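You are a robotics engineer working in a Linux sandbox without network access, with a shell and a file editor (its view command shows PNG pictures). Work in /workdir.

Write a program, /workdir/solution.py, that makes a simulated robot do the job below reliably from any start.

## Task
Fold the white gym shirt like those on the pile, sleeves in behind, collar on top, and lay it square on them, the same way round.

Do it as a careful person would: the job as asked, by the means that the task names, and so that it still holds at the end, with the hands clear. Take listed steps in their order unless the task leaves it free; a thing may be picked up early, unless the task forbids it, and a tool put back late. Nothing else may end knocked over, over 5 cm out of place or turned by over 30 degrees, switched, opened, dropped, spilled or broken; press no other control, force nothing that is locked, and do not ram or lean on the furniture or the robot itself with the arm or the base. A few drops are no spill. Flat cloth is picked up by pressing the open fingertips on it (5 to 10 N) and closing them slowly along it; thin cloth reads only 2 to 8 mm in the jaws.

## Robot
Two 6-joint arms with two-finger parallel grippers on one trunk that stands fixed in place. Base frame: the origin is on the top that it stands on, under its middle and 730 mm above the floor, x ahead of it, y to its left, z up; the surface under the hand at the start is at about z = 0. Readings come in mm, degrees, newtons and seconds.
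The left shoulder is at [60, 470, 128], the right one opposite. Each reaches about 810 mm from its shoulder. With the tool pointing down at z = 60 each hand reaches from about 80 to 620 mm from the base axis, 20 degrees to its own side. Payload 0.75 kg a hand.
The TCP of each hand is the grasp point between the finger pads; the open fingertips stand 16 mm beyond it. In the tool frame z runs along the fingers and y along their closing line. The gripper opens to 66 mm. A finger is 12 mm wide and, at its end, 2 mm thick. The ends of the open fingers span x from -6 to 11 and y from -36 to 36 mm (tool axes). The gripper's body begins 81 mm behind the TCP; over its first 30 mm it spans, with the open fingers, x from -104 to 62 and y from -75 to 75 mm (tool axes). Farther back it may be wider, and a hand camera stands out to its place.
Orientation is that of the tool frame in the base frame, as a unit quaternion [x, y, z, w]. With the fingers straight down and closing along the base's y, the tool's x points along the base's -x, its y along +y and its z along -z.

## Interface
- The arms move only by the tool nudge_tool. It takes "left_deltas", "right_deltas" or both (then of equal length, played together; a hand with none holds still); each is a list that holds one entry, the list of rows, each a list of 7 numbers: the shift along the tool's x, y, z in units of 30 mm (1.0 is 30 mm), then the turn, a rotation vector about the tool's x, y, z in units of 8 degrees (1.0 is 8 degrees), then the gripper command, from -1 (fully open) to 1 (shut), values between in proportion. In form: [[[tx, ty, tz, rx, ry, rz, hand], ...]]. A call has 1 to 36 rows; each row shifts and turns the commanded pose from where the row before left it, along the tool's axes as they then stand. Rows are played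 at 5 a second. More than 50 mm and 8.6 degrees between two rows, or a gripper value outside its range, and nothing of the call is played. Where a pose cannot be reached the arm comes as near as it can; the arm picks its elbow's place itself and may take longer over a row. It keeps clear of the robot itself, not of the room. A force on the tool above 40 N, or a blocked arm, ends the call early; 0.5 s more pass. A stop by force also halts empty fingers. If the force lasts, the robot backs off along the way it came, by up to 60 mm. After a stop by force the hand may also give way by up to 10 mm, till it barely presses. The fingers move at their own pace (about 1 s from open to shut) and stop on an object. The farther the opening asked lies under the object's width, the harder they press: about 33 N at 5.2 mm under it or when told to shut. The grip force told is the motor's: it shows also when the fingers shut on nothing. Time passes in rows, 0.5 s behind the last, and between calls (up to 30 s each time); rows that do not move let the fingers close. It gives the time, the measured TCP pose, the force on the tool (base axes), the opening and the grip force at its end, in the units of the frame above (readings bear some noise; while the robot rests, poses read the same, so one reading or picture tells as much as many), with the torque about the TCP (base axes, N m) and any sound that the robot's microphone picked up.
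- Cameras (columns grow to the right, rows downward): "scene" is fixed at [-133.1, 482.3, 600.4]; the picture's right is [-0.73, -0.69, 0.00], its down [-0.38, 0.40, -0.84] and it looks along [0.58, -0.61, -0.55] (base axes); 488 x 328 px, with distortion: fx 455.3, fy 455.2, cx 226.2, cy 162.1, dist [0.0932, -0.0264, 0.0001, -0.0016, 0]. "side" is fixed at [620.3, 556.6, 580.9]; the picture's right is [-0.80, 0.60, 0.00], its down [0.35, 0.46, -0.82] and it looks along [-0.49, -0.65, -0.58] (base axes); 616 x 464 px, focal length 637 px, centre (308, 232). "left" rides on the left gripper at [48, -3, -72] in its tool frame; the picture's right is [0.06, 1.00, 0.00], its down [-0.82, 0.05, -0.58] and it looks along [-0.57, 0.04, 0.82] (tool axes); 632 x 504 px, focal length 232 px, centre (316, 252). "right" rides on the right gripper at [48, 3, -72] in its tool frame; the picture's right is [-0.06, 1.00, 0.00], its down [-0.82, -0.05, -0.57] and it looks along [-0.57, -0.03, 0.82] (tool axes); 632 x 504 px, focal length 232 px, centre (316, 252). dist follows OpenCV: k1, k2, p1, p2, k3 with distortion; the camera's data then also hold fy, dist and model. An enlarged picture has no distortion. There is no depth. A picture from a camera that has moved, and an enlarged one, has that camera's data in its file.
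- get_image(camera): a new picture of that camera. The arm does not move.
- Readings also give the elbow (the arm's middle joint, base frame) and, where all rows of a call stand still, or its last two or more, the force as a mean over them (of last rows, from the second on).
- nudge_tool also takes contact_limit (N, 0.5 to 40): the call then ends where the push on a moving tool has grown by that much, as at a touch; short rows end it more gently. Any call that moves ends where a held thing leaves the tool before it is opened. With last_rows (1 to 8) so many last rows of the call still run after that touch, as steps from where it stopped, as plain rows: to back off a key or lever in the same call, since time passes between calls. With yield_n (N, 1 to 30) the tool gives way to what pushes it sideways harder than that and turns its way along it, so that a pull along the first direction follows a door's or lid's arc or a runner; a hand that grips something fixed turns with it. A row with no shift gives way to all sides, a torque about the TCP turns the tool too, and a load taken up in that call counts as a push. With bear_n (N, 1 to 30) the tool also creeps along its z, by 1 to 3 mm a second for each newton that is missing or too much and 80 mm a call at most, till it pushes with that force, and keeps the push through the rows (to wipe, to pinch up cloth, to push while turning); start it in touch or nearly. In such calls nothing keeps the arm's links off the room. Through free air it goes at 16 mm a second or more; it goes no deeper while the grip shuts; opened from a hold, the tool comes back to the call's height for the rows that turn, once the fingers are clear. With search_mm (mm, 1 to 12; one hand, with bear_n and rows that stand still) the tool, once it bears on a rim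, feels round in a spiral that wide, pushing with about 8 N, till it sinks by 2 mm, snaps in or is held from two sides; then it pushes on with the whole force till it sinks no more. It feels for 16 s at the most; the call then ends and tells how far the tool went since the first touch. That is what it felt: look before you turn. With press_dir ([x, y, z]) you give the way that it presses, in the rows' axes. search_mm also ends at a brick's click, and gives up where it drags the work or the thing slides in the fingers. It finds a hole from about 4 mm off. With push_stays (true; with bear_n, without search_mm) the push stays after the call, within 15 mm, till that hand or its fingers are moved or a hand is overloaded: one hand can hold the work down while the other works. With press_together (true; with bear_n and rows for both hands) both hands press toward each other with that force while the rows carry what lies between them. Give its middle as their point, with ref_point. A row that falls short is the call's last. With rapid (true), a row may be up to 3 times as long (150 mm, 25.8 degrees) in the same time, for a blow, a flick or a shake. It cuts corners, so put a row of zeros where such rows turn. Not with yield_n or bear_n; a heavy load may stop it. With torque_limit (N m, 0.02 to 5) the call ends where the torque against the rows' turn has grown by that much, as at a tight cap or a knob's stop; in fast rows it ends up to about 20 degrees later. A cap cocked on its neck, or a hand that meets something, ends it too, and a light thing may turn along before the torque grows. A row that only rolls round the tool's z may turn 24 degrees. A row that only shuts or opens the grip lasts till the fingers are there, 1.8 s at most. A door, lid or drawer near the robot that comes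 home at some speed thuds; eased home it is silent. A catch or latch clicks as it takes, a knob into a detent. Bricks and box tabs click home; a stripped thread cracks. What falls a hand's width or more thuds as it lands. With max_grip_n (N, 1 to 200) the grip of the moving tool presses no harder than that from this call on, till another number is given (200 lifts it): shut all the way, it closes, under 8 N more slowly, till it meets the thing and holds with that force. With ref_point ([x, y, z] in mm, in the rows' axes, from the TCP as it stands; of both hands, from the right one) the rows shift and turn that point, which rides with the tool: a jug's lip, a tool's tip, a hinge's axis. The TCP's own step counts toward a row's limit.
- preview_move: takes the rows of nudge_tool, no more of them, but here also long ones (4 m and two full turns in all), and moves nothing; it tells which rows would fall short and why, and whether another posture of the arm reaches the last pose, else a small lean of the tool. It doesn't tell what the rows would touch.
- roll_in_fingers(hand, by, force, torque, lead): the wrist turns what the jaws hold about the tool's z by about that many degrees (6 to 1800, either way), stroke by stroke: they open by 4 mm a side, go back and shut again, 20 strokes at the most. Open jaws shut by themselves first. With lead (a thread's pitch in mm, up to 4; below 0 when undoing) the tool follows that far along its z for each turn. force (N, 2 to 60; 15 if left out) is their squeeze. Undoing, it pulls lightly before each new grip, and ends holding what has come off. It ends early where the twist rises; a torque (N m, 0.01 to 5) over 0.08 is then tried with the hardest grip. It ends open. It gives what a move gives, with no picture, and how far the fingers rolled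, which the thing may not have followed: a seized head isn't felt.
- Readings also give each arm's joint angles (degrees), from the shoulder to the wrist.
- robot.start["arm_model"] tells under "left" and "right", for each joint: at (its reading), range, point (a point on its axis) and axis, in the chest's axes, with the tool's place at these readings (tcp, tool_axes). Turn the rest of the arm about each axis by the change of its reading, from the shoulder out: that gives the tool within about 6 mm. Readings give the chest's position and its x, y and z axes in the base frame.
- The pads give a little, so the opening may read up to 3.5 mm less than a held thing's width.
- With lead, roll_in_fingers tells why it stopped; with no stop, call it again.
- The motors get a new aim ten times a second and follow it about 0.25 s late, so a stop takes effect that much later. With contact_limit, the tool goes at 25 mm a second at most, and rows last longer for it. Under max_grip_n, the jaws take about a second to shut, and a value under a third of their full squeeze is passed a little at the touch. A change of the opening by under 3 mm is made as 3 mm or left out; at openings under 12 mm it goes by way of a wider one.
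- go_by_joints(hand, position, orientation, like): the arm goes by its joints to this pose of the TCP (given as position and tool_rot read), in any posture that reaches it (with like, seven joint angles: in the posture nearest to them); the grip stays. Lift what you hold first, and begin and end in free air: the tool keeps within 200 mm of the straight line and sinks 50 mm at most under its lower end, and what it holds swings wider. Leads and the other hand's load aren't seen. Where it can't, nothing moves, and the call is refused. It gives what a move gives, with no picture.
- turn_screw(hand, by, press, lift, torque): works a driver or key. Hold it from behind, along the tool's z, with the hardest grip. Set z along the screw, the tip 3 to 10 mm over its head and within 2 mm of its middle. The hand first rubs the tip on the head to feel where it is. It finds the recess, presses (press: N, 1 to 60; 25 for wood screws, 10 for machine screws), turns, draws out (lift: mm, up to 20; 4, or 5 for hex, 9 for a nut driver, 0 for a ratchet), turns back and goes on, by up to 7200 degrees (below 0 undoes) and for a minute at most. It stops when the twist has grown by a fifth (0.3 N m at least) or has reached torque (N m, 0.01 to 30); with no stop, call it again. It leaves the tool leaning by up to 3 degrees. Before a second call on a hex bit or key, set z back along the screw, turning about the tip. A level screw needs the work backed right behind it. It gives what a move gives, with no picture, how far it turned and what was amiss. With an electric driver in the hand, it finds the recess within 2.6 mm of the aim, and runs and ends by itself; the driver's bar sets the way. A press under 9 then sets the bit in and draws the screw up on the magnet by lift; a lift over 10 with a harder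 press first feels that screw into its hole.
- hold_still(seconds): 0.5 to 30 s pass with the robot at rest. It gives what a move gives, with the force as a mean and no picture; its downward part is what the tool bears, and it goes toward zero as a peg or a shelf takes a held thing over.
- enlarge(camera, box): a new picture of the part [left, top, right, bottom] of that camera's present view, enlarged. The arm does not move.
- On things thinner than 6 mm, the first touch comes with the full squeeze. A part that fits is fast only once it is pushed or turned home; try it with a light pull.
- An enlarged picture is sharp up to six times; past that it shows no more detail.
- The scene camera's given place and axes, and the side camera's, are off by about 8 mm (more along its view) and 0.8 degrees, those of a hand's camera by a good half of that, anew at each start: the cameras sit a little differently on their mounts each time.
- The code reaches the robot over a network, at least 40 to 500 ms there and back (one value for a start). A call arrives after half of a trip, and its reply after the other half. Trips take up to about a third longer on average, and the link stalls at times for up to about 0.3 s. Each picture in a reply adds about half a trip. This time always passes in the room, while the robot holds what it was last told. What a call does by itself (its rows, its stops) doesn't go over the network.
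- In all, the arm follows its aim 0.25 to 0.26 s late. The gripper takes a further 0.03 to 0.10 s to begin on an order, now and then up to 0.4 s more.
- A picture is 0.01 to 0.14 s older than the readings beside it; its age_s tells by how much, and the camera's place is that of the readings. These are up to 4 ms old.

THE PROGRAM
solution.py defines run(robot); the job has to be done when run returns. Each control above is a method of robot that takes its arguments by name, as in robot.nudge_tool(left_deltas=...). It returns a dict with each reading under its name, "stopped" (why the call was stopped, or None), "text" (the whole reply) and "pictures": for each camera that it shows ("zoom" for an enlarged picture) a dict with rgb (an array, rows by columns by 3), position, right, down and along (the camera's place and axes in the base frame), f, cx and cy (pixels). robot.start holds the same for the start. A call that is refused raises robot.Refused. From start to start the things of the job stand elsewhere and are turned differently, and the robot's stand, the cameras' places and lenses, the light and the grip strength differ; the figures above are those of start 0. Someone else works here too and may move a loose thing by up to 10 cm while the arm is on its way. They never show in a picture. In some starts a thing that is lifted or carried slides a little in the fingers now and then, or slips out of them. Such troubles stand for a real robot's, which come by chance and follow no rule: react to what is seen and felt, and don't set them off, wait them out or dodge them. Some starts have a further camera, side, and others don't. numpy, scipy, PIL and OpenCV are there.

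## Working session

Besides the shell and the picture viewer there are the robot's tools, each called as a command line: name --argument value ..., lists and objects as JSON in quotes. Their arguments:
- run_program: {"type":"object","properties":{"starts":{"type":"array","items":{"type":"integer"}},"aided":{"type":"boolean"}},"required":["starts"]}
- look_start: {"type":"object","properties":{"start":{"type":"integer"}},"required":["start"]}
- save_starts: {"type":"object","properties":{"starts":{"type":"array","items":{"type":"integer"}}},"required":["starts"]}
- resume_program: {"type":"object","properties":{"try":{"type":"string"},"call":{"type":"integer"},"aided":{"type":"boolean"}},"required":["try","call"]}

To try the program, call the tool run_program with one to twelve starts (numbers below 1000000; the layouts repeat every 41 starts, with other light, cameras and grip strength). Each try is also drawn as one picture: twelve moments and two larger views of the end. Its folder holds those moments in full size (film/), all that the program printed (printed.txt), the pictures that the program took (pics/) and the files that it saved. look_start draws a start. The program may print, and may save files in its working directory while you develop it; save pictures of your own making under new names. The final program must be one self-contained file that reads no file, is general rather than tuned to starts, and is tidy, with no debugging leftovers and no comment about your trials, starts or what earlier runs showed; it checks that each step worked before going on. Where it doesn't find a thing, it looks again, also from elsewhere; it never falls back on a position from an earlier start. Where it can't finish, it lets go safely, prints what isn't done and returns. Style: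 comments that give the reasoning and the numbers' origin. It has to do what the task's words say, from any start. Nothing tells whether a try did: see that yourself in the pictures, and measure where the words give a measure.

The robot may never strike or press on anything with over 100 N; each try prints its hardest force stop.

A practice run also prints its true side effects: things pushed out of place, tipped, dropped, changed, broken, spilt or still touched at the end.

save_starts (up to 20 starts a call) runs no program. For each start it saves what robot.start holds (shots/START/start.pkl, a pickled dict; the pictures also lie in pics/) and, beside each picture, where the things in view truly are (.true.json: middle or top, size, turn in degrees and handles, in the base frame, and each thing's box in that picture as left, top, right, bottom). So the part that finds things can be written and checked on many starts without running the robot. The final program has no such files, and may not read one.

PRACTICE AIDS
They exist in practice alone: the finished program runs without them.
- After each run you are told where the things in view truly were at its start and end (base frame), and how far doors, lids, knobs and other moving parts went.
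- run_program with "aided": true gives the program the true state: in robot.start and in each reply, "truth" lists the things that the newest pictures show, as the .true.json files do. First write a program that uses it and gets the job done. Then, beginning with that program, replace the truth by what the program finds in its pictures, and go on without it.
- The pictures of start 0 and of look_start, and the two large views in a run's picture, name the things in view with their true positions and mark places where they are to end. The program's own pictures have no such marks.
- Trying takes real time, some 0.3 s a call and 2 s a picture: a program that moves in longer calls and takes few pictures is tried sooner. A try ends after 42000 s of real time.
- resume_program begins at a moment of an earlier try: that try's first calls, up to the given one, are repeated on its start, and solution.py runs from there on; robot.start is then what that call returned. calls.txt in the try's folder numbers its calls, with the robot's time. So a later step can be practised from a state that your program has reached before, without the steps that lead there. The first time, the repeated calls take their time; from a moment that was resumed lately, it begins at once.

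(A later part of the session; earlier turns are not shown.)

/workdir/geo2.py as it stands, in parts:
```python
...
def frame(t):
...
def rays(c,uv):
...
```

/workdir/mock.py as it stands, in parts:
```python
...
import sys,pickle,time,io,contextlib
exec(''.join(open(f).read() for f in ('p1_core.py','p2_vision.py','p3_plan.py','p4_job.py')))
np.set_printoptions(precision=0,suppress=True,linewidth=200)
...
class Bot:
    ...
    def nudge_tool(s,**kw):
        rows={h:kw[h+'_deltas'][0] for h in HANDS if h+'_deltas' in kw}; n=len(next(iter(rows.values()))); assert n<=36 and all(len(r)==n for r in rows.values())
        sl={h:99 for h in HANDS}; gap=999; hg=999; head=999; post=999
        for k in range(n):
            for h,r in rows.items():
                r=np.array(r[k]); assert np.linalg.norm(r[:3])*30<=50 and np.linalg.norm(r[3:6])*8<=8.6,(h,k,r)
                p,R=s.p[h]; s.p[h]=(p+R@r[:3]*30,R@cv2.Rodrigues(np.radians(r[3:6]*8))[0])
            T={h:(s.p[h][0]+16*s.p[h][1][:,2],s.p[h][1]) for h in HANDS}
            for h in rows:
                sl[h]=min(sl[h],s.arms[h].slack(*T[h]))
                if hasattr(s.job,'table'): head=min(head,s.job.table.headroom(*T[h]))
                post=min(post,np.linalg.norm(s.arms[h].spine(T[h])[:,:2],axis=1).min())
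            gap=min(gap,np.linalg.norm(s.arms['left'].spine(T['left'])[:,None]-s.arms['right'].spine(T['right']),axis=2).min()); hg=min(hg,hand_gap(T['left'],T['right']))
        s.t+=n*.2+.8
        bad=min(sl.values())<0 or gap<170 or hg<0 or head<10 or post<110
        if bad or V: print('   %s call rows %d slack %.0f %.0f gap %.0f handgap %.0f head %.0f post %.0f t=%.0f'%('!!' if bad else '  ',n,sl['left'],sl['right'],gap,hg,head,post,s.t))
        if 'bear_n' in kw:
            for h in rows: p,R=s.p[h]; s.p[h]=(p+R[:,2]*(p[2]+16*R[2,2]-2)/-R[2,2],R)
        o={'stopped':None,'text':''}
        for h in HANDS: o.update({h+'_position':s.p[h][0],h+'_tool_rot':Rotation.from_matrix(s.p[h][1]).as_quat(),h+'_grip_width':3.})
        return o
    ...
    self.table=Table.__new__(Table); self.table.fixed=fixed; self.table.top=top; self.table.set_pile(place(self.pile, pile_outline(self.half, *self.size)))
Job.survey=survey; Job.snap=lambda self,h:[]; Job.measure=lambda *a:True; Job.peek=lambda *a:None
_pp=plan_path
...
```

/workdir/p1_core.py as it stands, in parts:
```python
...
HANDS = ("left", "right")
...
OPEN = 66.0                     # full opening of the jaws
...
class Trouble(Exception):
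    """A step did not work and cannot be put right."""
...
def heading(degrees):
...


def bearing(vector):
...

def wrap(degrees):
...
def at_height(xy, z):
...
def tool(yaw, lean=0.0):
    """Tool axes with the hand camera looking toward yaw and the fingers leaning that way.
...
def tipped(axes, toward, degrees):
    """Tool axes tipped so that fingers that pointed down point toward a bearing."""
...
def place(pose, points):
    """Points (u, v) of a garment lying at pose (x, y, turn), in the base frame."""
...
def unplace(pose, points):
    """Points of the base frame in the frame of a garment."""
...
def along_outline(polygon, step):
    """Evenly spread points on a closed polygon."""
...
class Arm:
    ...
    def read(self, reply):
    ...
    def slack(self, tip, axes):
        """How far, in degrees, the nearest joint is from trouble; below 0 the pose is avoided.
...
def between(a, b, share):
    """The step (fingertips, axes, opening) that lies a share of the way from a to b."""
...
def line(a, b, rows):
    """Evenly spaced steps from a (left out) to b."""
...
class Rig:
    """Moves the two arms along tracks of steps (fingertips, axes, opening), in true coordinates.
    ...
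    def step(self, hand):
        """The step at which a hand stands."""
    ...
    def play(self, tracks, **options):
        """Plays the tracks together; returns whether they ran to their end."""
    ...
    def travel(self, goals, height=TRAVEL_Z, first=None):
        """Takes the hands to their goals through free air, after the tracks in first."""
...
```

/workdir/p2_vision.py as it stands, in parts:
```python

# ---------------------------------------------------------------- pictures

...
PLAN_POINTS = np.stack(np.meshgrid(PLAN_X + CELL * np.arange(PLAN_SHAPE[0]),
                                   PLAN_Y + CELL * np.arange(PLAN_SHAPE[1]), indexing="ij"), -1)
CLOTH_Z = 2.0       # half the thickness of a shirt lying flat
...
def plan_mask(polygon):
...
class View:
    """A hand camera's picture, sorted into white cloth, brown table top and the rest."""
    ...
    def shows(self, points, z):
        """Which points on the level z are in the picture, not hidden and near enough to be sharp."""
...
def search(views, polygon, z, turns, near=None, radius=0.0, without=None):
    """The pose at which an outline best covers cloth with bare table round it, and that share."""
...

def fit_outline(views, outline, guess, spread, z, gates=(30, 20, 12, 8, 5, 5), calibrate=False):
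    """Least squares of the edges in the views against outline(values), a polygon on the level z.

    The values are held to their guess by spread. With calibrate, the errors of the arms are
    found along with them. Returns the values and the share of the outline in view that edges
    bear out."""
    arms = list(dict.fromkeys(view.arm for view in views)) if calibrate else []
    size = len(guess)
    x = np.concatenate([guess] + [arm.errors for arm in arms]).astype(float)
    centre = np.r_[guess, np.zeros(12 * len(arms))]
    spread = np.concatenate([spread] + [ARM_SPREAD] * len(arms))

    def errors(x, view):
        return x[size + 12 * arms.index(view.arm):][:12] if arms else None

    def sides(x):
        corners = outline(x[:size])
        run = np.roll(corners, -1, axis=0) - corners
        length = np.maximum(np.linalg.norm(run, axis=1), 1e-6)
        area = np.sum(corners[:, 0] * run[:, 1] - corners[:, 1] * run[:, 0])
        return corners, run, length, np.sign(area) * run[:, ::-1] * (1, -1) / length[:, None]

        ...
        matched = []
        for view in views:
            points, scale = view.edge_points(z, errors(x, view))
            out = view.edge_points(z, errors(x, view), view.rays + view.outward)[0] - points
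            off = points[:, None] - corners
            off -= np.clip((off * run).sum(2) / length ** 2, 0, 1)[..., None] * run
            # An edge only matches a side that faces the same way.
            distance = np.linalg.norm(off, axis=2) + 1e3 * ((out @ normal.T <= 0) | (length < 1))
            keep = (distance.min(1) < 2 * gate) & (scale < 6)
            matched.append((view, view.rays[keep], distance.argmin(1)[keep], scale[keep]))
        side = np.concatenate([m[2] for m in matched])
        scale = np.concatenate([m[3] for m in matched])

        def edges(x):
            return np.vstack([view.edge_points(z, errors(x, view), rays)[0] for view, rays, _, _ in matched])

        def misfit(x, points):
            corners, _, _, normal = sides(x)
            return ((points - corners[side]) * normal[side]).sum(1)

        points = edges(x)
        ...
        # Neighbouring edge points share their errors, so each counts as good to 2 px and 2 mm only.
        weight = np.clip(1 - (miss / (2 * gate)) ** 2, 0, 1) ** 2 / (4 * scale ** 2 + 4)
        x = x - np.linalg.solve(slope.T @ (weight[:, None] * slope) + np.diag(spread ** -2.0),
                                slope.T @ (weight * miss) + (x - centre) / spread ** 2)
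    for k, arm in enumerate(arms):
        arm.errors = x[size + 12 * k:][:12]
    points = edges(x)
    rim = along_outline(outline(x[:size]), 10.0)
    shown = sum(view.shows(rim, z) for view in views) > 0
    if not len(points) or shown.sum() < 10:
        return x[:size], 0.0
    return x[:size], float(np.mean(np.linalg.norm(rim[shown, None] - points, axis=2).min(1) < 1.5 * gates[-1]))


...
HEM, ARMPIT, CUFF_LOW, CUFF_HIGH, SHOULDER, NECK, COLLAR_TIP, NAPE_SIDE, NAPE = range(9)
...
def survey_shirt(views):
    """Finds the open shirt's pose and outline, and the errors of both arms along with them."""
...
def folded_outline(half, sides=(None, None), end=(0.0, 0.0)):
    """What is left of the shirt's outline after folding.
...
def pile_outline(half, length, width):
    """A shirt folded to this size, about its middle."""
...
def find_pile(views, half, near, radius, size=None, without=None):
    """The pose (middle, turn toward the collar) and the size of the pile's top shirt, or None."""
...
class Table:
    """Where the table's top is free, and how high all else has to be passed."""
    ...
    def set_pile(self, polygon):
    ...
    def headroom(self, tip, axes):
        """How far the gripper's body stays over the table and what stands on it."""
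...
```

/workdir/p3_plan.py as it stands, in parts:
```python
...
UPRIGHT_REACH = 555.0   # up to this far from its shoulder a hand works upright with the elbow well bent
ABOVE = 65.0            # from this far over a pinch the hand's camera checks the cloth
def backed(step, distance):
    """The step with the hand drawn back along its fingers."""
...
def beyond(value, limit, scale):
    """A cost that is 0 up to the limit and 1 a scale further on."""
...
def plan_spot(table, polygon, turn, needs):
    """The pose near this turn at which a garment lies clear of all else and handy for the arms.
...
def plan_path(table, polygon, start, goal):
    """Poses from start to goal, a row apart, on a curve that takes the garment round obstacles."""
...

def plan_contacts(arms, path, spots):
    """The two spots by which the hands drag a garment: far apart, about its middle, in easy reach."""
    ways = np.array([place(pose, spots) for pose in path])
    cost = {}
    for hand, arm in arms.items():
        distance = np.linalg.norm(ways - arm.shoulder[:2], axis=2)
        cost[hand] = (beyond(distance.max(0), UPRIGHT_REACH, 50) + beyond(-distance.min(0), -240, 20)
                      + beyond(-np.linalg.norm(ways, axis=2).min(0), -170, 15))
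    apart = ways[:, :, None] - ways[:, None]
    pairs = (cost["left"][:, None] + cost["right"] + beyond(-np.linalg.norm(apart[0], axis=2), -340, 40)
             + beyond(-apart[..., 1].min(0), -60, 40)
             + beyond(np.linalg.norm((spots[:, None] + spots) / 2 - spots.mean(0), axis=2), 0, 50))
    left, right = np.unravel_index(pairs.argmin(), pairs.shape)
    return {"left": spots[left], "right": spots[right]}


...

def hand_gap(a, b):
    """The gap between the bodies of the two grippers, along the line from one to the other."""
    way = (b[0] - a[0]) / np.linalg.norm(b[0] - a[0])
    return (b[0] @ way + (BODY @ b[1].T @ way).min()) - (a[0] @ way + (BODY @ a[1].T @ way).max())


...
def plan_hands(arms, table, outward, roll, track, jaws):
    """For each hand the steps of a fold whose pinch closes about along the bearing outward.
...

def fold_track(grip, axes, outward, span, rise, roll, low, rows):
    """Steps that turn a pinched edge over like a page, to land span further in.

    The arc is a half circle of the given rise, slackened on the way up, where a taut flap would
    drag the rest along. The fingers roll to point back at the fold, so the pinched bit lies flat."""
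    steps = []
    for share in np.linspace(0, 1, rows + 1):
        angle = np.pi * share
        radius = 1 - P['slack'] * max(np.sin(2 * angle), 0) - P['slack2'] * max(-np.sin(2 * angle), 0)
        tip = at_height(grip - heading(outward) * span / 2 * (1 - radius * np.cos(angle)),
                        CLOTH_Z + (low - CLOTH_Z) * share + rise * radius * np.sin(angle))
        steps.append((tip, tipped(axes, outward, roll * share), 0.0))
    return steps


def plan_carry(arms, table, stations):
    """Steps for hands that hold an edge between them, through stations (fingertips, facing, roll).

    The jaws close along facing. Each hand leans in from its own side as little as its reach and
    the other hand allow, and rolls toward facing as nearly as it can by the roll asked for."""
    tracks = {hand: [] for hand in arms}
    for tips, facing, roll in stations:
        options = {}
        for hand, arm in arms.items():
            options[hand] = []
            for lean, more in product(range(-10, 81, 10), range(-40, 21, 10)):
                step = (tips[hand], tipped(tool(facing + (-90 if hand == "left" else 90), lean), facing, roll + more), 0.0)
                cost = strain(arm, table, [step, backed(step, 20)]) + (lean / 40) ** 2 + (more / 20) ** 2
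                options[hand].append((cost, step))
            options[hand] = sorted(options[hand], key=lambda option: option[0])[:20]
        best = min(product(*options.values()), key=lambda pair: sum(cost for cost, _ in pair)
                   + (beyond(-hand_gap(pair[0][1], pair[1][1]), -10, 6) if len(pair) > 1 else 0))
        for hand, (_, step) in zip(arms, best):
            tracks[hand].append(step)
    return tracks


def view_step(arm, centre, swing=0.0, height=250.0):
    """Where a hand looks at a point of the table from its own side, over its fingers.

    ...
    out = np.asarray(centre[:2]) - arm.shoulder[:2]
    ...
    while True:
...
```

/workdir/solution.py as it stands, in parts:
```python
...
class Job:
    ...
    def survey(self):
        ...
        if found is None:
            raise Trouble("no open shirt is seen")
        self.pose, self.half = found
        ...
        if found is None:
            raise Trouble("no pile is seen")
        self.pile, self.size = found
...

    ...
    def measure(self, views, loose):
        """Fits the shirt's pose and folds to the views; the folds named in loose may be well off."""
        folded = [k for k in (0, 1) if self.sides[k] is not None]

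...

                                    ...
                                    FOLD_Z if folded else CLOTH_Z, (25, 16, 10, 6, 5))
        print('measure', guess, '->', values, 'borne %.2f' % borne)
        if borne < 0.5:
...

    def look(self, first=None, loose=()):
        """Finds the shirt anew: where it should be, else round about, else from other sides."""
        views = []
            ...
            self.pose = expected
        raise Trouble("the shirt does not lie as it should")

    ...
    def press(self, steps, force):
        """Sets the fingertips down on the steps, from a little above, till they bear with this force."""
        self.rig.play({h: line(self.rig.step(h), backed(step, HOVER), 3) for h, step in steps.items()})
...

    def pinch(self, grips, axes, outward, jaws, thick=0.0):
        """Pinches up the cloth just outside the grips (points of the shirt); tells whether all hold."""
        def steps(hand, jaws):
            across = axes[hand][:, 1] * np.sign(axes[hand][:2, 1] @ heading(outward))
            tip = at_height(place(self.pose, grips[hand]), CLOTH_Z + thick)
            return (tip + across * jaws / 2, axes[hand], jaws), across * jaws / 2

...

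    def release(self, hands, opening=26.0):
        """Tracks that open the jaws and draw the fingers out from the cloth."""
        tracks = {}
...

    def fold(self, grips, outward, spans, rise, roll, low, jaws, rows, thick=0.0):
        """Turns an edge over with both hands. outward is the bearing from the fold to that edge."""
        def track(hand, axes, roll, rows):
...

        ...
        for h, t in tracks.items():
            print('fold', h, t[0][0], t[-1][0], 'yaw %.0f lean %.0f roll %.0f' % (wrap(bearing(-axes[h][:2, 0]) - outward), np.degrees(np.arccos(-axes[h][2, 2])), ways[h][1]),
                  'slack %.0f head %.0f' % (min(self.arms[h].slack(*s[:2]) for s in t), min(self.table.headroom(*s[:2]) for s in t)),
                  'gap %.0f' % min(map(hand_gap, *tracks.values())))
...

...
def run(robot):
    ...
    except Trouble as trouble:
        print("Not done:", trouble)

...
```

View /workdir/v/show.png

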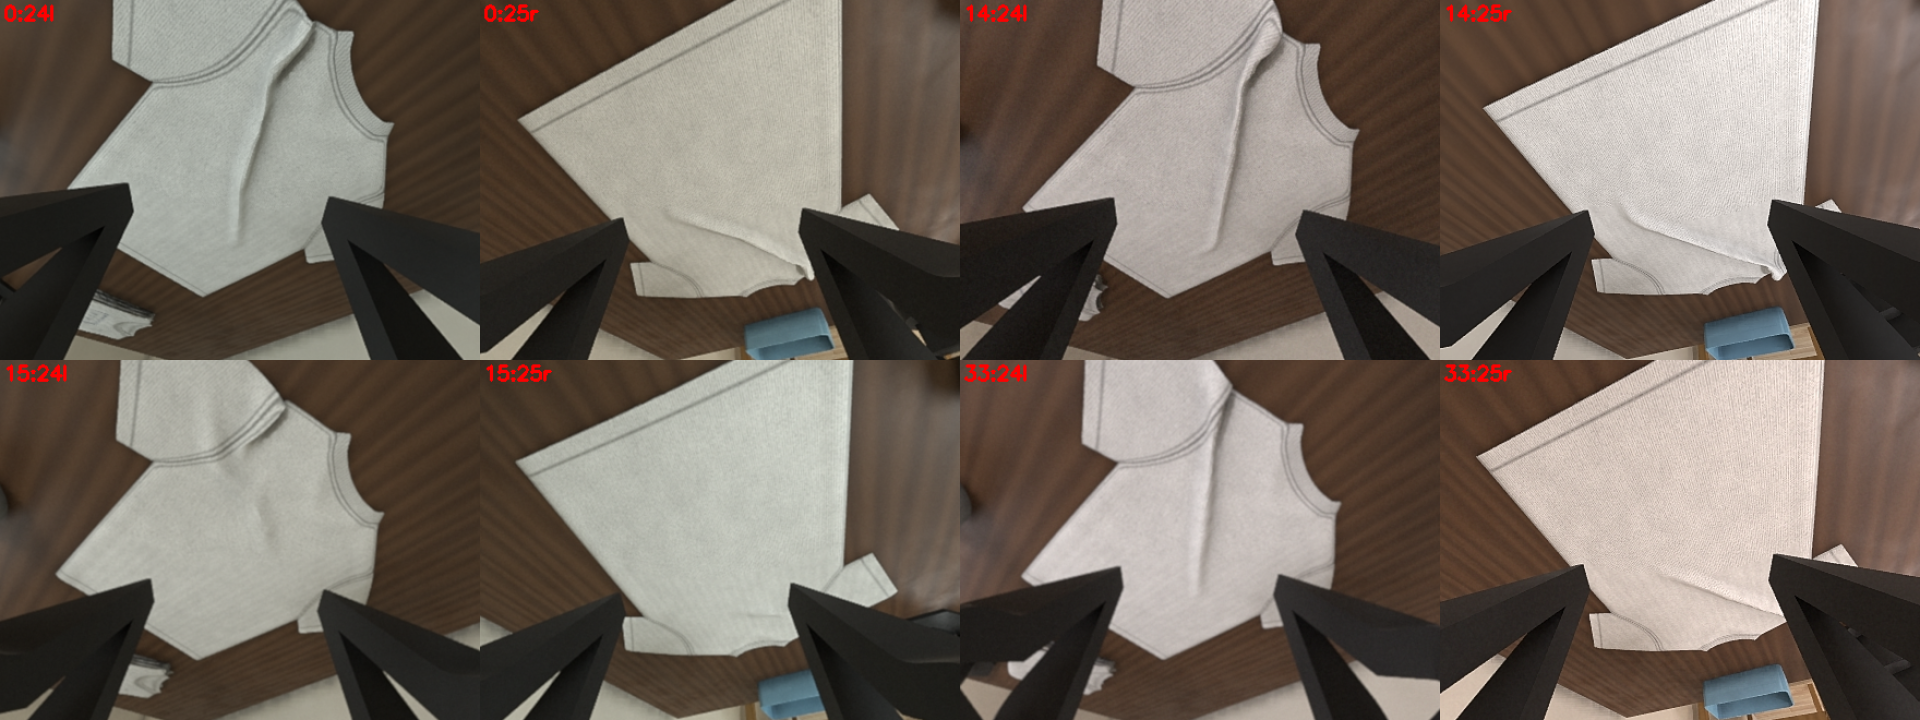

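```bash
cd /workdir && python3 - <<'E'
s=open('p2_vision.py').read()
s=s.replace('''def fit_outline(views, outline, guess, spread, z, gates=(30, 20, 12, 8, 5, 5), calibrate=False):
    """Least squares of the edges in the views against outline(values), a polygon on the level z.

    The values are held to their guess by spread. With calibrate, the errors of the arms are
    found along with them. Returns the values and the share of the outline in view that edges
    bear out."""''','''def fit_outline(views, outline, guess, spread, z, gates, bulge=0.0, about=None, calibrate=False):
    """Least squares of the edges in the views against outline(values), a polygon on the level z.

    The values are held to their guess by spread; bulge is the radius of the edges' rounding. With
    about, only the edges near that point count. With calibrate, the errors of the arms are found
    too. Returns the values and the share of the outline in view that edges bear out."""''')
s=s.replace('''    def sides(x):
        corners = outline(x[:size])''','''    def counted(points):
        return True if about is None else np.linalg.norm(points - about, axis=1) < 100

    def sides(x):
        corners = outline(x[:size])''')
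s=s.replace("keep = (distance.min(1) < 2 * gate) & (scale < 6)\n            matched.append((view, view.rays[keep], distance.argmin(1)[keep], scale[keep]))",
"""keep = (distance.min(1) < 2 * gate) & (scale < 6) & counted(points)
            side = distance.argmin(1)[keep]
            # A slanting line of sight grazes a rounded edge and meets its middle level farther out.
            position = view.camera(errors(x, view))[0]
            slant = ((points[keep] - position[:2]) * normal[side]).sum(1) / (position[2] - z)
            matched.append((view, view.rays[keep], side, scale[keep], bulge * (np.hypot(1, slant) - 1)))""")
s=s.replace('''        side = np.concatenate([m[2] for m in matched])
        scale = np.concatenate([m[3] for m in matched])
''','''        side, scale, graze = (np.concatenate([m[k] for m in matched]) for k in (2, 3, 4))
''')
s=s.replace("for view, rays, _, _ in matched])","for view, rays, *_ in matched])")
s=s.replace("return ((points - corners[side]) * normal[side]).sum(1)","return ((points - corners[side]) * normal[side]).sum(1) - graze")
s=s.replace("shown = sum(view.shows(rim, z) for view in views) > 0\n    if not len(points) or shown.sum() < 10:","shown = (sum(view.shows(rim, z) for view in views) > 0) & counted(rim)\n    if not len(points) or shown.sum() < 5:")
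open('p2_vision.py','w').write(s)

s=open('p3_plan.py').read()
a=s.index('def plan_contacts('); b=s.index('def hand_gap(')
s=s[:a]+'''def plan_contacts(arms, path, polygon, spots):
    """The two spots by which the hands drag a garment: far apart, about its middle, in easy reach.

    Cloth that is pushed ahead of a finger for more than about 100 mm buckles, so spots near the
    leading edges are better."""
    ways = np.array([place(pose, spots) for pose in path])
    rim = along_outline(polygon, 15.0) - spots[:, None]
    distance = np.linalg.norm(rim, axis=2)
    ahead = []
    for pose, move in zip(path, np.diff(ways, axis=0)):
        move = unplace((0, 0, pose[2]), move)
        along = (rim * move[:, None]).sum(2) / np.linalg.norm(move, axis=1, keepdims=True)
        ahead.append(np.where(along > 0.8 * distance, along, 0).max(1))
    cost = {}
    for hand, arm in arms.items():
        distance = np.linalg.norm(ways - arm.shoulder[:2], axis=2)
        cost[hand] = (beyond(distance.max(0), UPRIGHT_REACH, 50) + beyond(-distance.min(0), -240, 20)
                      + beyond(-np.linalg.norm(ways, axis=2).min(0), -170, 15)
                      + beyond(np.array(ahead), 80, 50).mean(0))
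    apart = ways[:, :, None] - ways[:, None]
    pairs = (cost["left"][:, None] + cost["right"] + beyond(-np.linalg.norm(apart[0], axis=2), -340, 40)
             + beyond(-apart[..., 1].min(0), -60, 40)
             + beyond(np.linalg.norm((spots[:, None] + spots) / 2 - spots.mean(0), axis=2), 0, 70))
    left, right = np.unravel_index(pairs.argmin(), pairs.shape)
    return {"left": spots[left], "right": spots[right]}


def drag_track(arm, path, spot, z, opening):
    """Steps that keep the fingertips on a spot of the garment and turn with it.

    Beyond its upright reach the hand leans outward; each degree gains it 3.4 mm."""
    points = np.array([place(pose, spot) for pose in path])
    out = points - arm.shoulder[:2]
    azimuths = np.array([bearing(o) for o in out])
    turns = np.array([pose[2] for pose in path])
    lacking = np.maximum(np.linalg.norm(out, axis=1) - UPRIGHT_REACH, 0)
    yaws = turns + np.average(azimuths - turns, weights=lacking + 5)
    leans = np.minimum(lacking / 3.4 / np.maximum(np.cos(np.radians(yaws - azimuths)), 0.5), 45)
    return [(at_height(p, z), tool(yaw, lean), opening) for p, yaw, lean in zip(points, yaws, leans)]


'''+s[b:]
a=s.index('def plan_carry('); b=s.index('def view_step(')
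open('old_carry.py','w').write(s[a:b])
s=s[:a]+s[b:]
s=s.replace("def fold_track(grip, axes, outward, span, rise, roll, low, rows):","def fold_track(grip, axes, outward, span, rise, roll, low, rows):")
open('p3_plan.py','w').write(s)
import shutil; shutil.copy('p4_job.py','old_p4_run012.py')
E
cat > p4_job.py <<'E'


# ---------------------------------------------------------------- the job

P = dict(out=8, jaws=42, force=7.0, roll=35, rise=0.9, slack=0.08, slack2=0.05, low=14, allow=4, sallow=22, tipout=3, tipu=11, hemu=18,
         cbite=28, cjaws=40, cin=20, crise=0.75, croll=25, clow=26, callow=10, crows=20,
         pin=30, pout=10, lift=85, skim=62, proll=0, gap=35, endu=8, dragn=3.0, dragjaws=60, drows=20, stop=99)

# Fingertips, yaw and lean for the first pictures: they cover the table from several sides, and
# move every joint enough to tell its error.
SURVEY = [{"left": ((230, 260, 330), -30, 12), "right": ((250, -320, 330), 0, 0)},
          {"left": ((380, 330, 280), -90, 10), "right": ((330, -230, 320), -80, 0)},
          {"left": ((320, 300, 320), 50, 5), "right": ((300, -350, 300), 60, 8)},
          {"left": ((400, 330, 250), -20, 10), "right": ((230, -130, 330), 30, 15)},
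          {"left": ((190, 350, 220), -60, 0), "right": ((380, -60, 200), 90, 12)},
          {"left": ((330, 170, 170), -10, 5), "right": ((260, -140, 190), 30, 10)}]

HOVER = 10.0            # pressing begins this far over the cloth, which covers the arm's errors
PRESS_ROWS = 5          # at 16 mm/s the hand closes that gap within these rows
DRAG_N = 3.0


class Job:
    def __init__(self, robot):
        self.robot, self.rig = robot, Rig(robot)
        self.arms = self.rig.arms
        self.sides, self.end = [None, None], (0.0, 0.0)
        self.radius = CLOTH_Z       # of the shirt's edges: half its thickness

    # ------------------------------------------------------------ looking

    def snap(self, hands):
        return [View(self.robot.get_image(camera=h)["pictures"][h], self.arms[h]) for h in hands]

    def survey(self):
        views = []
        for stop in SURVEY:
            self.rig.travel({h: (np.array(tip, float), tool(yaw, lean), OPEN) for h, (tip, yaw, lean) in stop.items()})
            views += self.snap(HANDS)
        found = survey_shirt(views)
        if found is None:
            raise Trouble("no open shirt is seen")
        self.pose, self.half = found
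        self.table = Table(views, [arm.shoulder for arm in self.arms.values()])
        shirt = ndimage.binary_dilation(plan_mask(place(self.pose, self.outline())), iterations=2)
        found = find_pile(views, self.half, self.arms["right"].shoulder[:2], 600, without=shirt | ~self.table.top)
        if found is None:
            raise Trouble("no pile is seen")
        self.pile, self.size = found
        self.table.set_pile(place(self.pile, pile_outline(self.half, *self.size)))
        print('survey', self.pose, self.pile, self.size, 'far', PLAN_POINTS[:, 100][self.table.top[:, 100]][:, 0].max())

    def outline(self):
        return folded_outline(self.half, self.sides, self.end)

    def centre(self):
        """The middle of the shirt as it is folded now, in its own frame."""
        outline = self.outline()
        return (outline.min(0) + outline.max(0)) / 2

    def middle(self):
        return place(self.pose, self.centre())

    def measure(self, views, loose):
        """Fits the shirt's pose and folds to the views; the folds named in loose may be well off."""
        folded = [k for k in (0, 1) if self.sides[k] is not None]

        def unpack(values):
            return [values[5 + 2 * k:][:2] if k in folded else None for k in (0, 1)], values[3:5]

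        guess = np.concatenate([self.pose, self.end] + [(0, 0) if s is None else s for s in self.sides])
        spread = np.repeat([30.0, 10.0] + [20.0 if name in loose else 3.0 for name in ("end", 0, 1)], [2, 1, 2, 2, 2])
        values, borne = fit_outline(views, lambda p: place(p, folded_outline(self.half, *unpack(p))), guess, spread,
                                    self.radius, (25, 16, 10, 6, 5), self.radius)
        print('measure', guess, '->', values, 'borne %.2f' % borne)
        if borne < 0.5:
            return False
        self.pose = values[:3]
        self.sides, self.end = unpack(values)
        return True

    def look(self, first=None, loose=(), hands=HANDS):
        """Finds the shirt anew: where it should be, else round about, else from other sides."""
        views = []
        for swing in (0, 25, -25):
            self.rig.travel({h: view_step(self.arms[h], self.middle(), swing * (1 if h == "right" else -1))
                             for h in hands}, first=first)
            first = None
            views += self.snap(hands)
            if self.measure(views, loose):
                return
            expected = self.pose
            self.pose, _ = search(views, self.outline(), self.radius, self.pose[2] + np.arange(-40, 41, 5),
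                                  self.middle(), 160, self.table.height > 0)
            if self.measure(views, loose):
                return
            self.pose = expected
        raise Trouble("the shirt does not lie as it should")

    def offset(self, hand, point):
        """How far a point of the shirt lies from where it is taken to be, seen from just above it."""
        pose, borne = fit_outline(self.snap([hand]), lambda p: place(p, self.outline()), self.pose,
                                  np.array([10.0, 10, 1]), self.radius, (12, 8, 5, 4), self.radius, place(self.pose, point))
        shift = place(pose, point) - place(self.pose, point)
        print('   hover', hand, shift, '%.2f' % borne)
        return shift if borne > 0.5 else np.zeros(2)

    # ------------------------------------------------------------ handling

    def press(self, steps, force):
        """Sets the fingertips down on the steps, from a little above, till they bear with this force."""
        self.rig.play({h: line(self.rig.step(h), backed(step, HOVER), 3) for h, step in steps.items()})
        for _ in range(4):
            self.rig.play({h: [self.rig.step(h)] * PRESS_ROWS for h in steps}, bear_n=force)
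            if all(self.arms[h].pose[0][2] < step[0][2] + 5 for h, step in steps.items()):
                return

    def drag(self, path, contacts, opening, force):
        """Slides the shirt along a path under fingertips that press on it, then looks at it."""
        tracks = {h: drag_track(self.arms[h], path, spot, self.radius, opening) for h, spot in contacts.items()}
        self.rig.travel({h: backed(track[0], 45) for h, track in tracks.items()})
        self.press({h: track[0] for h, track in tracks.items()}, force)
        self.rig.play({h: [(at_height(tip, self.arms[h].pose[0][2]), axes, opening) for tip, axes, _ in track[1:]]
                       for h, track in tracks.items()}, bear_n=force)
        self.pose = path[-1]
        self.look({h: line(self.rig.step(h), backed(self.rig.step(h), 70), 2) for h in contacts}, hands=list(contacts))

    def slide(self, turn, needs, spots):
        """Takes the shirt, flat on the table, to where the next fold is in reach."""
        goal = plan_spot(self.table, self.outline(), turn, needs)
        path = plan_path(self.table, self.outline(), self.pose, goal)
        contacts = plan_contacts(self.arms, path, self.outline(), spots)
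        print('slide', self.pose, '->', goal, contacts, len(path))
        self.drag(path, contacts, 20.0, DRAG_N)

    def pinch(self, grips, axes, outward, jaws):
        """Pinches up the cloth just outside the grips (points of the shirt); tells whether all hold.

        The inner finger stands still at the grip while the outer one sweeps the edge up to it,
        for a finger that moved on the cloth would pull the whole shirt along."""
        across = {h: axes[h][:, 1] * np.sign(axes[h][:2, 1] @ heading(outward)) for h in grips}
        hands = list(grips)
        for attempt in range(3):
            deeper = 8.0 * attempt
            steps = {h: (at_height(place(self.pose, grips[h]), self.radius) + across[h] * (jaws - deeper) / 2,
                         axes[h], jaws + deeper) for h in hands}
            self.rig.travel({h: backed(steps[h], ABOVE) for h in hands}, height=80 if attempt == 0 else 30)
            steps = {h: (steps[h][0] + at_height(self.offset(h, grips[h]), 0), *steps[h][1:]) for h in hands}
            self.press(steps, P['force'])
            self.dev(hands)
            tracks = {}
            for h in hands:
                tip, now, opening = self.rig.step(h)
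                shut = (tip - across[h] * opening / 2, now, 0.0)
                tracks[h] = line(self.rig.step(h), shut, 4) + [shut] * 2
            self.rig.play(tracks, bear_n=P['force'])
            print('PINCH', attempt, jaws, {h: self.arms[h].width for h in hands})
            hands = [h for h in hands if self.arms[h].width < 1.5]
            if not hands:
                return True
            self.rig.play({h: line(self.rig.step(h), backed(self.rig.step(h), 50), 2) for h in hands})
        return False

    def release(self, hands, opening=26.0):
        """Tracks that open the jaws and draw the fingers out from the cloth."""
        tracks = {}
        for hand in hands:
            opened = (*self.rig.step(hand)[:2], opening)
            tracks[hand] = [opened] + line(opened, backed(opened, 55), 3)
        return tracks

    def fold(self, grips, outward, spans, rise, roll, low, jaws, rows):
        """Turns an edge over with both hands. outward is the bearing from the fold to that edge."""
        def track(hand, axes, roll, rows):
            return fold_track(place(self.pose, grips[hand]), axes, outward, spans[hand], rise * spans[hand] / 2,
                              roll, low, rows)

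        ways = plan_hands(self.arms, self.table, outward, roll, track, jaws)
        tracks = {h: track(h, *ways[h], rows) for h in HANDS}
        axes = {h: ways[h][0] for h in HANDS}
        for h, t in tracks.items():
            print('fold', h, t[0][0], t[-1][0], 'yaw %.0f lean %.0f roll %.0f' % (wrap(bearing(-axes[h][:2, 0]) - outward), np.degrees(np.arccos(-axes[h][2, 2])), ways[h][1]),
                  'slack %.0f head %.0f' % (min(self.arms[h].slack(*s[:2]) for s in t), min(self.table.headroom(*s[:2]) for s in t)),
                  'gap %.0f' % min(map(hand_gap, *tracks.values())))
        if not self.pinch(grips, axes, outward, jaws):
            raise Trouble("the cloth cannot be pinched")
        self.rig.play({h: steps[1:-3] for h, steps in tracks.items()})
        if None not in [s is None and None for s in self.sides]:
            self.dev(['scene', 'side'])
        self.rig.play({h: steps[-3:] for h, steps in tracks.items()})
        return self.release(HANDS)

    def dev(self, cameras):
        for camera in cameras:
            if camera in self.robot.start['pictures']:
                self.robot.get_image(camera=camera)

    # ------------------------------------------------------------ the steps

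    def side_grips(self, k):
        sign = (1, -1)[k]
        return {"left": (self.half[CUFF_HIGH] - (P['tipu'], P['jaws'] - P['tipout'])) * (1, sign),
                "right": (self.half[HEM] + (P['hemu'], P['out'] - P['jaws'])) * (1, sign)}

    def fold_sides(self):
        width = self.size[1] + 4
        needs = [(self.side_grips(k)[h], self.arms[h].shoulder, 240, 550) for k in (0, 1) for h in HANDS]
        top, wide = self.half[NAPE, 0], self.half[CUFF_HIGH, 1]
        spots = np.stack(np.meshgrid(np.linspace(35, top - 45, 13), np.linspace(-wide, wide, 21)), -1).reshape(-1, 2)
        outline = self.outline().astype(np.float32)
        self.slide(90, needs, spots[[cv2.pointPolygonTest(outline, tuple(spot), True) > 30 for spot in spots]])
        for k in (1, 0):
            other = self.sides[1 - k]
            aim = np.full(2, width / 2) if other is None else width / 2 + (width / 2 - other) / 2
            grips = self.side_grips(k)
            spans = {h: 2 * (abs(g[1]) - np.interp(g[0], (0, top), aim)) - P['sallow' if h == 'left' else 'allow'] for h, g in grips.items()}
            first = self.fold(grips, self.pose[2] + (90, -90)[k], spans, P['rise'], P['roll'], P['low'], P['jaws'], 14)
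            self.sides[k] = aim
            self.radius += 2.5
            self.look(first, [k])

    def shoulder_grips(self):
        grips = {}
        for hand, k, sign in (("right", 0, 1), ("left", 1, -1)):
            v = self.sides[k][1] - P['cin']
            edge = np.interp(v, self.half[[NECK, SHOULDER], 1], self.half[[NECK, SHOULDER], 0])
            grips[hand] = np.array([edge - P['cbite'], sign * v])
        return grips

    def fold_collar(self):
        top = self.half[COLLAR_TIP, 0]
        end = top - self.size[0] - 4
        needs = []
        for h, g in self.shoulder_grips().items():
            needs += [((2 * end - g[0], g[1]), self.arms[h].shoulder, 240, 600), ((top, g[1]), np.zeros(2), 165, 999)]
        self.slide(180, needs, np.c_[np.r_[np.linspace(35, 135, 5), top - 65, top - 45], np.zeros(7)])
        grips = self.shoulder_grips()
        spans = {h: 2 * (g[0] - end) - P['callow'] for h, g in grips.items()}
        first = self.fold(grips, self.pose[2], spans, P['crise'], P['croll'], P['clow'], P['cjaws'], P['crows'])
        # From here on the shirt's frame is that of its upper half, which lies turned over.
        self.pose = np.array([*place(self.pose, (2 * end, 0)), wrap(self.pose[2] + 180)])
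        self.sides, self.end, self.radius = self.sides[::-1], (end, end), 13.0
        self.look(first, ["end", 0, 1])
        self.dev(['scene', 'side'])

    def lay(self):
        arm = self.arms["right"]
        centre = self.centre()
        length = self.half[COLLAR_TIP, 0] - np.mean(self.end)
        behind = np.array([*place(self.pile, (self.size[0] / 2 + P['gap'] + length / 2, 0)), self.pile[2]])
        goal = np.array([*place(behind, -centre), self.pile[2]])
        path = plan_path(self.table, self.outline(), self.pose, goal)
        print('slide', self.pose, '->', goal, len(path))
        self.rig.travel({"left": (np.array([330., 250, 220]), tool(-80, 30), OPEN)})
        self.drag(path, {"right": centre}, P['dragjaws'], P['dragn'])
        end = np.mean(self.end)
        grip = np.array([end + P['pin'], (self.sides[0][0] - self.sides[1][0] + self.sides[0][1] - self.sides[1][1]) / 4])
        axes = tool(self.pose[2] + 90)
        if not self.pinch({"right": grip}, {"right": axes}, self.pose[2] + 180, P['pin'] + P['pout']):
            raise Trouble("the cloth cannot be pinched")
        self.dev(['right'])
        laid = tool(self.pile[2] + 90)
        u0 = unplace(self.pile, arm.pose[0][:2])[0]

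        def over(u, z, roll=0.0):
            return at_height(place(self.pile, (u, 0)), z), tipped(laid, self.pile[2], roll), 0.0

        a, b = over(u0 - 20, P['lift'] + 15), over(self.size[0] / 2 - 45, P['lift'] + 15)
        c = over(P['endu'] - self.size[0] / 2, P['skim'], P['proll'])
        spy = (np.array([*(self.pile[:2] + (60, 360)), 150]), tool(-90, 50), OPEN)
        self.rig.play({"right": line(self.rig.step("right"), a, 5) + line(a, b, 6), "left": line(self.rig.step("left"), spy, 11)})
        self.dev(['scene', 'left'])
        m = over(0, P['skim'] + 5, P['proll'] / 2)
        self.rig.play({"right": line(self.rig.step("right"), m, P['drows'] // 3) + line(m, between(m, c, 0.8), P['drows'] // 3)})
        self.rig.play({"right": line(self.rig.step("right"), c, 3)})
        self.dev(['scene', 'left'])
        self.rig.travel({"right": (at_height(self.pile[:2] - 40 * heading(self.pile[2] + 90), 200), tool(self.pile[2] + 90), OPEN)},
                        first=self.release(["right"], 30.0), height=150)
        self.dev(['scene', 'left', 'right'])


def run(robot):
    job = Job(robot)
    robot.job = job
    try:
        job.survey()
        job.fold_sides()
        if P['stop'] > 1:
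            job.fold_collar()
        if P['stop'] > 2:
            job.lay()
    except Trouble as trouble:
        print("Not done:", trouble)
E
python3 - <<'E'
s=open('/workdir/p4_job.py').read()
s=s.replace("if None not in [s is None and None for s in self.sides]:","if all(s is not None for s in self.sides):")
open('/workdir/p4_job.py','w').write(s)
s=open('/workdir/mock.py').read()
s=s.replace("Job.peek=lambda *a:None","Job.dev=lambda *a:None; Job.offset=lambda *a:np.zeros(2)")
open('/workdir/mock.py','w').write(s)
E
cat > variants.py <<'E'
VAR={0:{}, 2:dict(cbite=22,cjaws=36,lift=70), 4:dict(crise=0.5,lift=105), 5:dict(crise=0.95,pin=38), 7:dict(cin=32,dragn=2.), 8:dict(crows=10,dragjaws=30), 13:dict(cbite=36,cjaws=46,skim=75),
 14:dict(croll=0,pin=24,gap=55), 15:dict(croll=40,clow=34,proll=20), 12:dict(crise=0.35,crows=14,drows=9), 16:dict(cin=12,lift=60,skim=56), 33:dict(cin=28,cbite=34,cjaws=50,crise=0.6,pout=18,gap=45)}
E
python3 mock.py 0,2,4,5,7,8,13,14,15,12,16,33 | grep -vE "PINCH|fold right" | cut -c1-200
```

```text
== 0
   room [ 80.  68.  60.  60.  64.  61.  40.  36.  48.  74.  93. 106.]
slide [135. 120.   1.] -> [ 340. -112.   90.] {'left': array([390., 105.]), 'right': array([ 35., -53.])} 23
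fold left [564. 218.   2.] [322. 218.  14.] yaw -90 lean 10 roll 35 slack 9 head 43 gap 140
fold left [116. 218.   2.] [358. 218.  14.] yaw 90 lean 0 roll 35 slack 24 head 50 gap 101
   room [128. 116. 100.  92.  85.  89. 104. 102.  82.  77.  80.  94.]
slide [ 340. -112.   90.] -> [588.   0. 180.] {'left': array([406.,   0.]), 'right': array([85.,  0.])} 23
fold left [180.  72.   2.] [534.  72.  26.] yaw 90 lean 20 roll 0 slack 11 head 72 gap 15
   room [152. 128.  99.  70.  45.  32.  23.  28.  34.  36.  36.  36.]
slide [136.   0.   0.] -> [ 244. -336.   -3.] 23
cpu 3.5 sim 130
== 2
   room [96. 93. 72. 48. 36. 28. 39. 44. 63. 72. 72.]
slide [145. 110.   2.] -> [ 340. -112.   90.] {'left': array([390., 105.]), 'right': array([ 35., -53.])} 22
fold left [564. 218.   2.] [322. 218.  14.] yaw -90 lean 10 roll 35 slack 9 head 43 gap 140
fold left [116. 218.   2.] [358. 218.  14.] yaw 90 lean 0 roll 35 slack 24 head 50 gap 101
   room [ 68.  52.  38.  54.  79. 100. 115. 102.  82.  77.  80.  84.]
slide [ 340. -112.   90.] -> [588.   0. 180.] {'left': array([406.,   0.]), 'right': array([85.,  0.])} 23
fold left [174.  72.   2.] [540.  72.  26.] yaw 90 lean 20 roll 0 slack 8 head 72 gap 15
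   room [108.  76.  56.  34.  28.  28.  32.  32.]
slide [136.   0.   0.] -> [ 138. -266.   -2.] 16
cpu 3.4 sim 128
== 4
   room [ 92. 104.  82.  72.  57.  45.  38.  36.  40.  59.  75.  84.  68.]
slide [195. 140.  -8.] -> [ 340. -112.   90.] {'left': array([390., 105.]), 'right': array([ 35., -26.])} 25
fold left [564. 218.   2.] [322. 218.  14.] yaw -90 lean 10 roll 35 slack 9 head 43 gap 140
fold left [116. 218.   2.] [358. 218.  14.] yaw 90 lean 0 roll 35 slack 24 head 50 gap 101
   room [ 76.  61.  51.  44.  43.  65.  88. 102.  82.  77.  80.  88.]
slide [ 340. -112.   90.] -> [588.   0. 180.] {'left': array([406.,   0.]), 'right': array([85.,  0.])} 23
fold left [180.  72.   2.] [534.  72.  26.] yaw 90 lean 20 roll 0 slack 12 head 72 gap 15
   room [112.  85.  59.  40.  39.  32.  36.  40.  40.  38.  32.]
slide [136.   0.   0.] -> [ 196. -274.   -8.] 21
cpu 3.6 sim 131
== 5
   room [84. 64. 40. 36. 36. 40. 52. 60. 69. 76. 76. 80.]
slide [206. 100.  -2.] -> [ 340. -112.   90.] {'left': array([390., 105.]), 'right': array([35.,  0.])} 23
fold left [564. 218.   2.] [322. 218.  14.] yaw -90 lean 10 roll 35 slack 9 head 43 gap 140
fold left [116. 218.   2.] [358. 218.  14.] yaw 90 lean 0 roll 35 slack 24 head 50 gap 101
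   room [ 80.  84.  92. 108. 117. 122. 126. 102.  82.  77.  80.  94.]
slide [ 340. -112.   90.] -> [588.   0. 180.] {'left': array([406.,   0.]), 'right': array([85.,  0.])} 23
fold left [180.  72.   2.] [534.  72.  26.] yaw 90 lean 20 roll 0 slack 11 head 72 gap 15
   room [152. 132. 112.  96.  76.  49.  29.  20.  18.  24.  28.  32.  32.]
slide [136.   0.   0.] -> [ 251. -363.   -6.] 26
cpu 3.8 sim 131
== 7
   room [96. 88. 71. 52. 47. 50. 41. 40. 53. 79. 91. 80.]
slide [148.  94.   1.] -> [ 340. -112.   90.] {'left': array([390., 105.]), 'right': array([ 35., -26.])} 23
fold left [564. 218.   2.] [322. 218.  14.] yaw -90 lean 10 roll 35 slack 9 head 43 gap 140
fold left [116. 218.   2.] [358. 218.  14.] yaw 90 lean 0 roll 35 slack 24 head 50 gap 101
   room [ 82.  77.  77.  82.  89. 106. 125. 102.  82.  77.  80.  94.]
slide [ 340. -112.   90.] -> [588.   0. 180.] {'left': array([406.,   0.]), 'right': array([85.,  0.])} 23
fold left [178.  60.   2.] [536.  60.  26.] yaw 75 lean 35 roll 0 slack 6 head 46 gap 18
   room [147. 129. 109.  89.  68.  47.  26.  24.  20.  20.  27.  30.  32.  28.]
slide [136.   0.   0.] -> [ 218. -288.  -25.] 28
cpu 3.5 sim 132
== 8
   room [92. 80. 80. 63. 43. 32. 40. 53. 79. 88. 92.]
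slide [147.  66.   8.] -> [ 340. -112.   90.] {'left': array([360., 158.]), 'right': array([ 35., -26.])} 21
fold left [564. 218.   2.] [322. 218.  14.] yaw -90 lean 10 roll 35 slack 9 head 43 gap 140
fold left [116. 218.   2.] [358. 218.  14.] yaw 90 lean 0 roll 35 slack 24 head 50 gap 101
   room [ 92.  76.  56.  50.  68.  91. 113. 102.  82.  77.  80.  94.]
slide [ 340. -112.   90.] -> [588.   0. 180.] {'left': array([406.,   0.]), 'right': array([85.,  0.])} 23
fold left [180.  72.   2.] [534.  72.  26.] yaw 90 lean 20 roll 0 slack 11 head 72 gap 15
   room [116.  82.  57.  36.  40.  40.  34.]
slide [136.   0.   0.] -> [ 198. -339.   17.] 14
cpu 3.5 sim 127
== 13
   room [ 92.  91.  86.  74.  57.  36.  32.  44.  68.  91. 103.]
slide [142.  50.   6.] -> [ 340. -112.   90.] {'left': array([360., 158.]), 'right': array([35.,  0.])} 22
fold left [564. 218.   2.] [322. 218.  14.] yaw -90 lean 10 roll 35 slack 9 head 43 gap 140
fold left [116. 218.   2.] [358. 218.  14.] yaw 90 lean 0 roll 35 slack 24 head 50 gap 101
   room [128. 132. 136. 144. 141. 148. 126. 102.  82.  77.  80.  94.]
slide [ 340. -112.   90.] -> [588.   0. 180.] {'left': array([406.,   0.]), 'right': array([85.,  0.])} 23
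fold left [188.  72.   2.] [526.  72.  26.] yaw 90 lean 20 roll 0 slack 15 head 72 gap 15
   room [152. 136. 120. 108.  96.  70.  48.  38.  30.  30.  32.  36.  36.  33.]
slide [136.   0.   0.] -> [ 215. -377.   -8.] 27
cpu 3.7 sim 131
== 14
   room [40. 60. 56. 36. 20. 20. 25. 31. 29. 20. 36. 40. 20.]
slide [115. 135.  -8.] -> [ 340. -104.   90.] {'left': array([362., 132.]), 'right': array([35., 26.])} 25
   !! call rows 12 slack 34 24 gap 269 handgap 87 head -380 post 92 t=22
   !! call rows 3 slack 32 20 gap 337 handgap 208 head -391 post 94 t=23
   !! call rows 5 slack 32 20 gap 337 handgap 208 head 73 post 98 t=25
   !! call rows 24 slack 21 19 gap 340 handgap 172 head 57 post 104 t=31
fold left [565. 228.   2.] [322. 228.  14.] yaw -90 lean 10 roll 35 slack 8 head 43 gap 141
fold left [115. 228.   2.] [358. 228.  14.] yaw 90 lean 0 roll 35 slack 22 head 50 gap 103
   room [ 20.  14.  34.  68. 100. 122. 136. 135. 122.  95.  64.  32.]
slide [ 340. -104.   90.] -> [588.   0. 180.] {'left': array([408.,   0.]), 'right': array([110.,   0.])} 23
fold left [178.  73.   2.] [531.  73.  26.] yaw 90 lean 20 roll 0 slack 14 head 72 gap 16
   room [67. 54. 62. 52.]
slide [131.  -0.   0.] -> [ 186. -267.   23.] 8
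cpu 3.6 sim 128
== 15
   !! call rows 10 slack 22 -4 gap 302 handgap 144 head 999 post 320 t=3
   room [20. 40. 44. 44. 44. 52. 51. 31. 22. 24. 41. 56. 64.]
slide [ 89. 174.  -7.] -> [ 340. -112.   90.] {'left': array([390.,  79.]), 'right': array([ 35., -26.])} 25
   !! call rows 12 slack 34 21 gap 270 handgap 87 head -459 post 66 t=22
   !! call rows 3 slack 32 20 gap 348 handgap 228 head -381 post 68 t=24
   !! call rows 5 slack 32 20 gap 348 handgap 228 head 80 post 73 t=25
   !! call rows 24 slack 28 19 gap 326 handgap 196 head -501 post 89 t=31
fold left [564. 218.   2.] [322. 218.  14.] yaw -90 lean 10 roll 35 slack 9 head 43 gap 140
fold left [116. 218.   2.] [358. 218.  14.] yaw 90 lean 0 roll 35 slack 24 head 50 gap 101
   room [64. 63. 54. 38. 28. 45. 68. 86. 86. 80. 80. 84.]
slide [ 340. -112.   90.] -> [588.   0. 180.] {'left': array([406.,   0.]), 'right': array([85.,  0.])} 23
fold left [180.  72.   2.] [534.  72.  34.] yaw 90 lean 20 roll 0 slack 10 head 72 gap 15
   room [84. 48. 28. 20. 28. 36. 36. 33.]
slide [136.   0.   0.] -> [ 254. -311.   16.] 15
cpu 3.6 sim 131
== 12
   room [69. 58. 37. 24. 31. 43. 47. 40. 32.]
slide [156.  90.  21.] -> [ 340. -104.   90.] {'left': array([390.,  26.]), 'right': array([ 35., -26.])} 18
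fold left [564. 227.   2.] [323. 227.  14.] yaw -90 lean 10 roll 35 slack 8 head 43 gap 140
fold left [116. 227.   2.] [357. 227.  14.] yaw 90 lean 0 roll 35 slack 22 head 50 gap 102
   room [ 24.  28.  22.  26.  54.  79.  97. 105. 102.  85.  68.  36.]
slide [ 340. -104.   90.] -> [588.   0. 180.] {'left': array([406.,   0.]), 'right': array([85.,  0.])} 23
fold left [180.  73.   2.] [532.  73.  26.] yaw 90 lean 20 roll 0 slack 13 head 72 gap 17
   room [41. 38. 32. 41. 46. 40. 36.]
slide [134.   0.   0.] -> [ 187. -245.    9.] 13
cpu 3.4 sim 124
== 16
   room [31. 71. 72. 52. 44. 40. 29. 32. 34. 48. 52. 40.]
slide [124.  64.   1.] -> [ 340. -112.   90.] {'left': array([390., 105.]), 'right': array([35., 26.])} 23
fold left [564. 218.   2.] [322. 218.  14.] yaw -90 lean 10 roll 35 slack 9 head 43 gap 139
fold left [116. 218.   2.] [358. 218.  14.] yaw 90 lean 0 roll 35 slack 24 head 50 gap 101
   room [ 40.  40.  30.  27.  49.  76.  96. 107.  93.  84.  80.  60.]
slide [ 340. -112.   90.] -> [588.   0. 180.] {'left': array([406.,   0.]), 'right': array([85.,  0.])} 23
fold left [183.  80.   2.] [531.  80.  26.] yaw 90 lean 20 roll 0 slack 14 head 72 gap 31
   room [63. 37. 20. 24. 29. 30.]
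slide [136.   0.   0.] -> [ 201. -278.   13.] 12
cpu 3.6 sim 128
== 33
   room [12. 29. 52. 61. 66. 68. 59. 43. 23. 24. 41. 64. 76. 84.]
slide [110. 168. -16.] -> [ 340. -112.   90.] {'left': array([390., 105.]), 'right': array([ 35., -26.])} 27
   !! call rows 13 slack 13 20 gap 261 handgap 74 head -290 post 76 t=22
   !! call rows 3 slack 21 20 gap 318 handgap 233 head 83 post 78 t=24
   !! call rows 5 slack 21 20 gap 318 handgap 233 head 83 post 83 t=25
   !! call rows 26 slack 23 19 gap 309 handgap 204 head -501 post 98 t=31
fold left [564. 218.   2.] [322. 218.  14.] yaw -90 lean 10 roll 35 slack 9 head 43 gap 140
fold left [116. 218.   2.] [358. 218.  14.] yaw 90 lean 0 roll 35 slack 24 head 50 gap 101
   room [ 84.  71.  52.  36.  43.  68.  88. 102.  82.  77.  80.  94.]
slide [ 340. -112.   90.] -> [588.   0. 180.] {'left': array([406.,   0.]), 'right': array([85.,  0.])} 23
fold left [184.  64.   2.] [530.  64.  26.] yaw 90 lean 20 roll 0 slack 11 head 72 gap 26
   room [104.  68.  40.  23.  24.  34.  40.  44.]
slide [136.  -0.   0.] -> [ 218. -308.    9.] 15
cpu 3.9 sim 132
```

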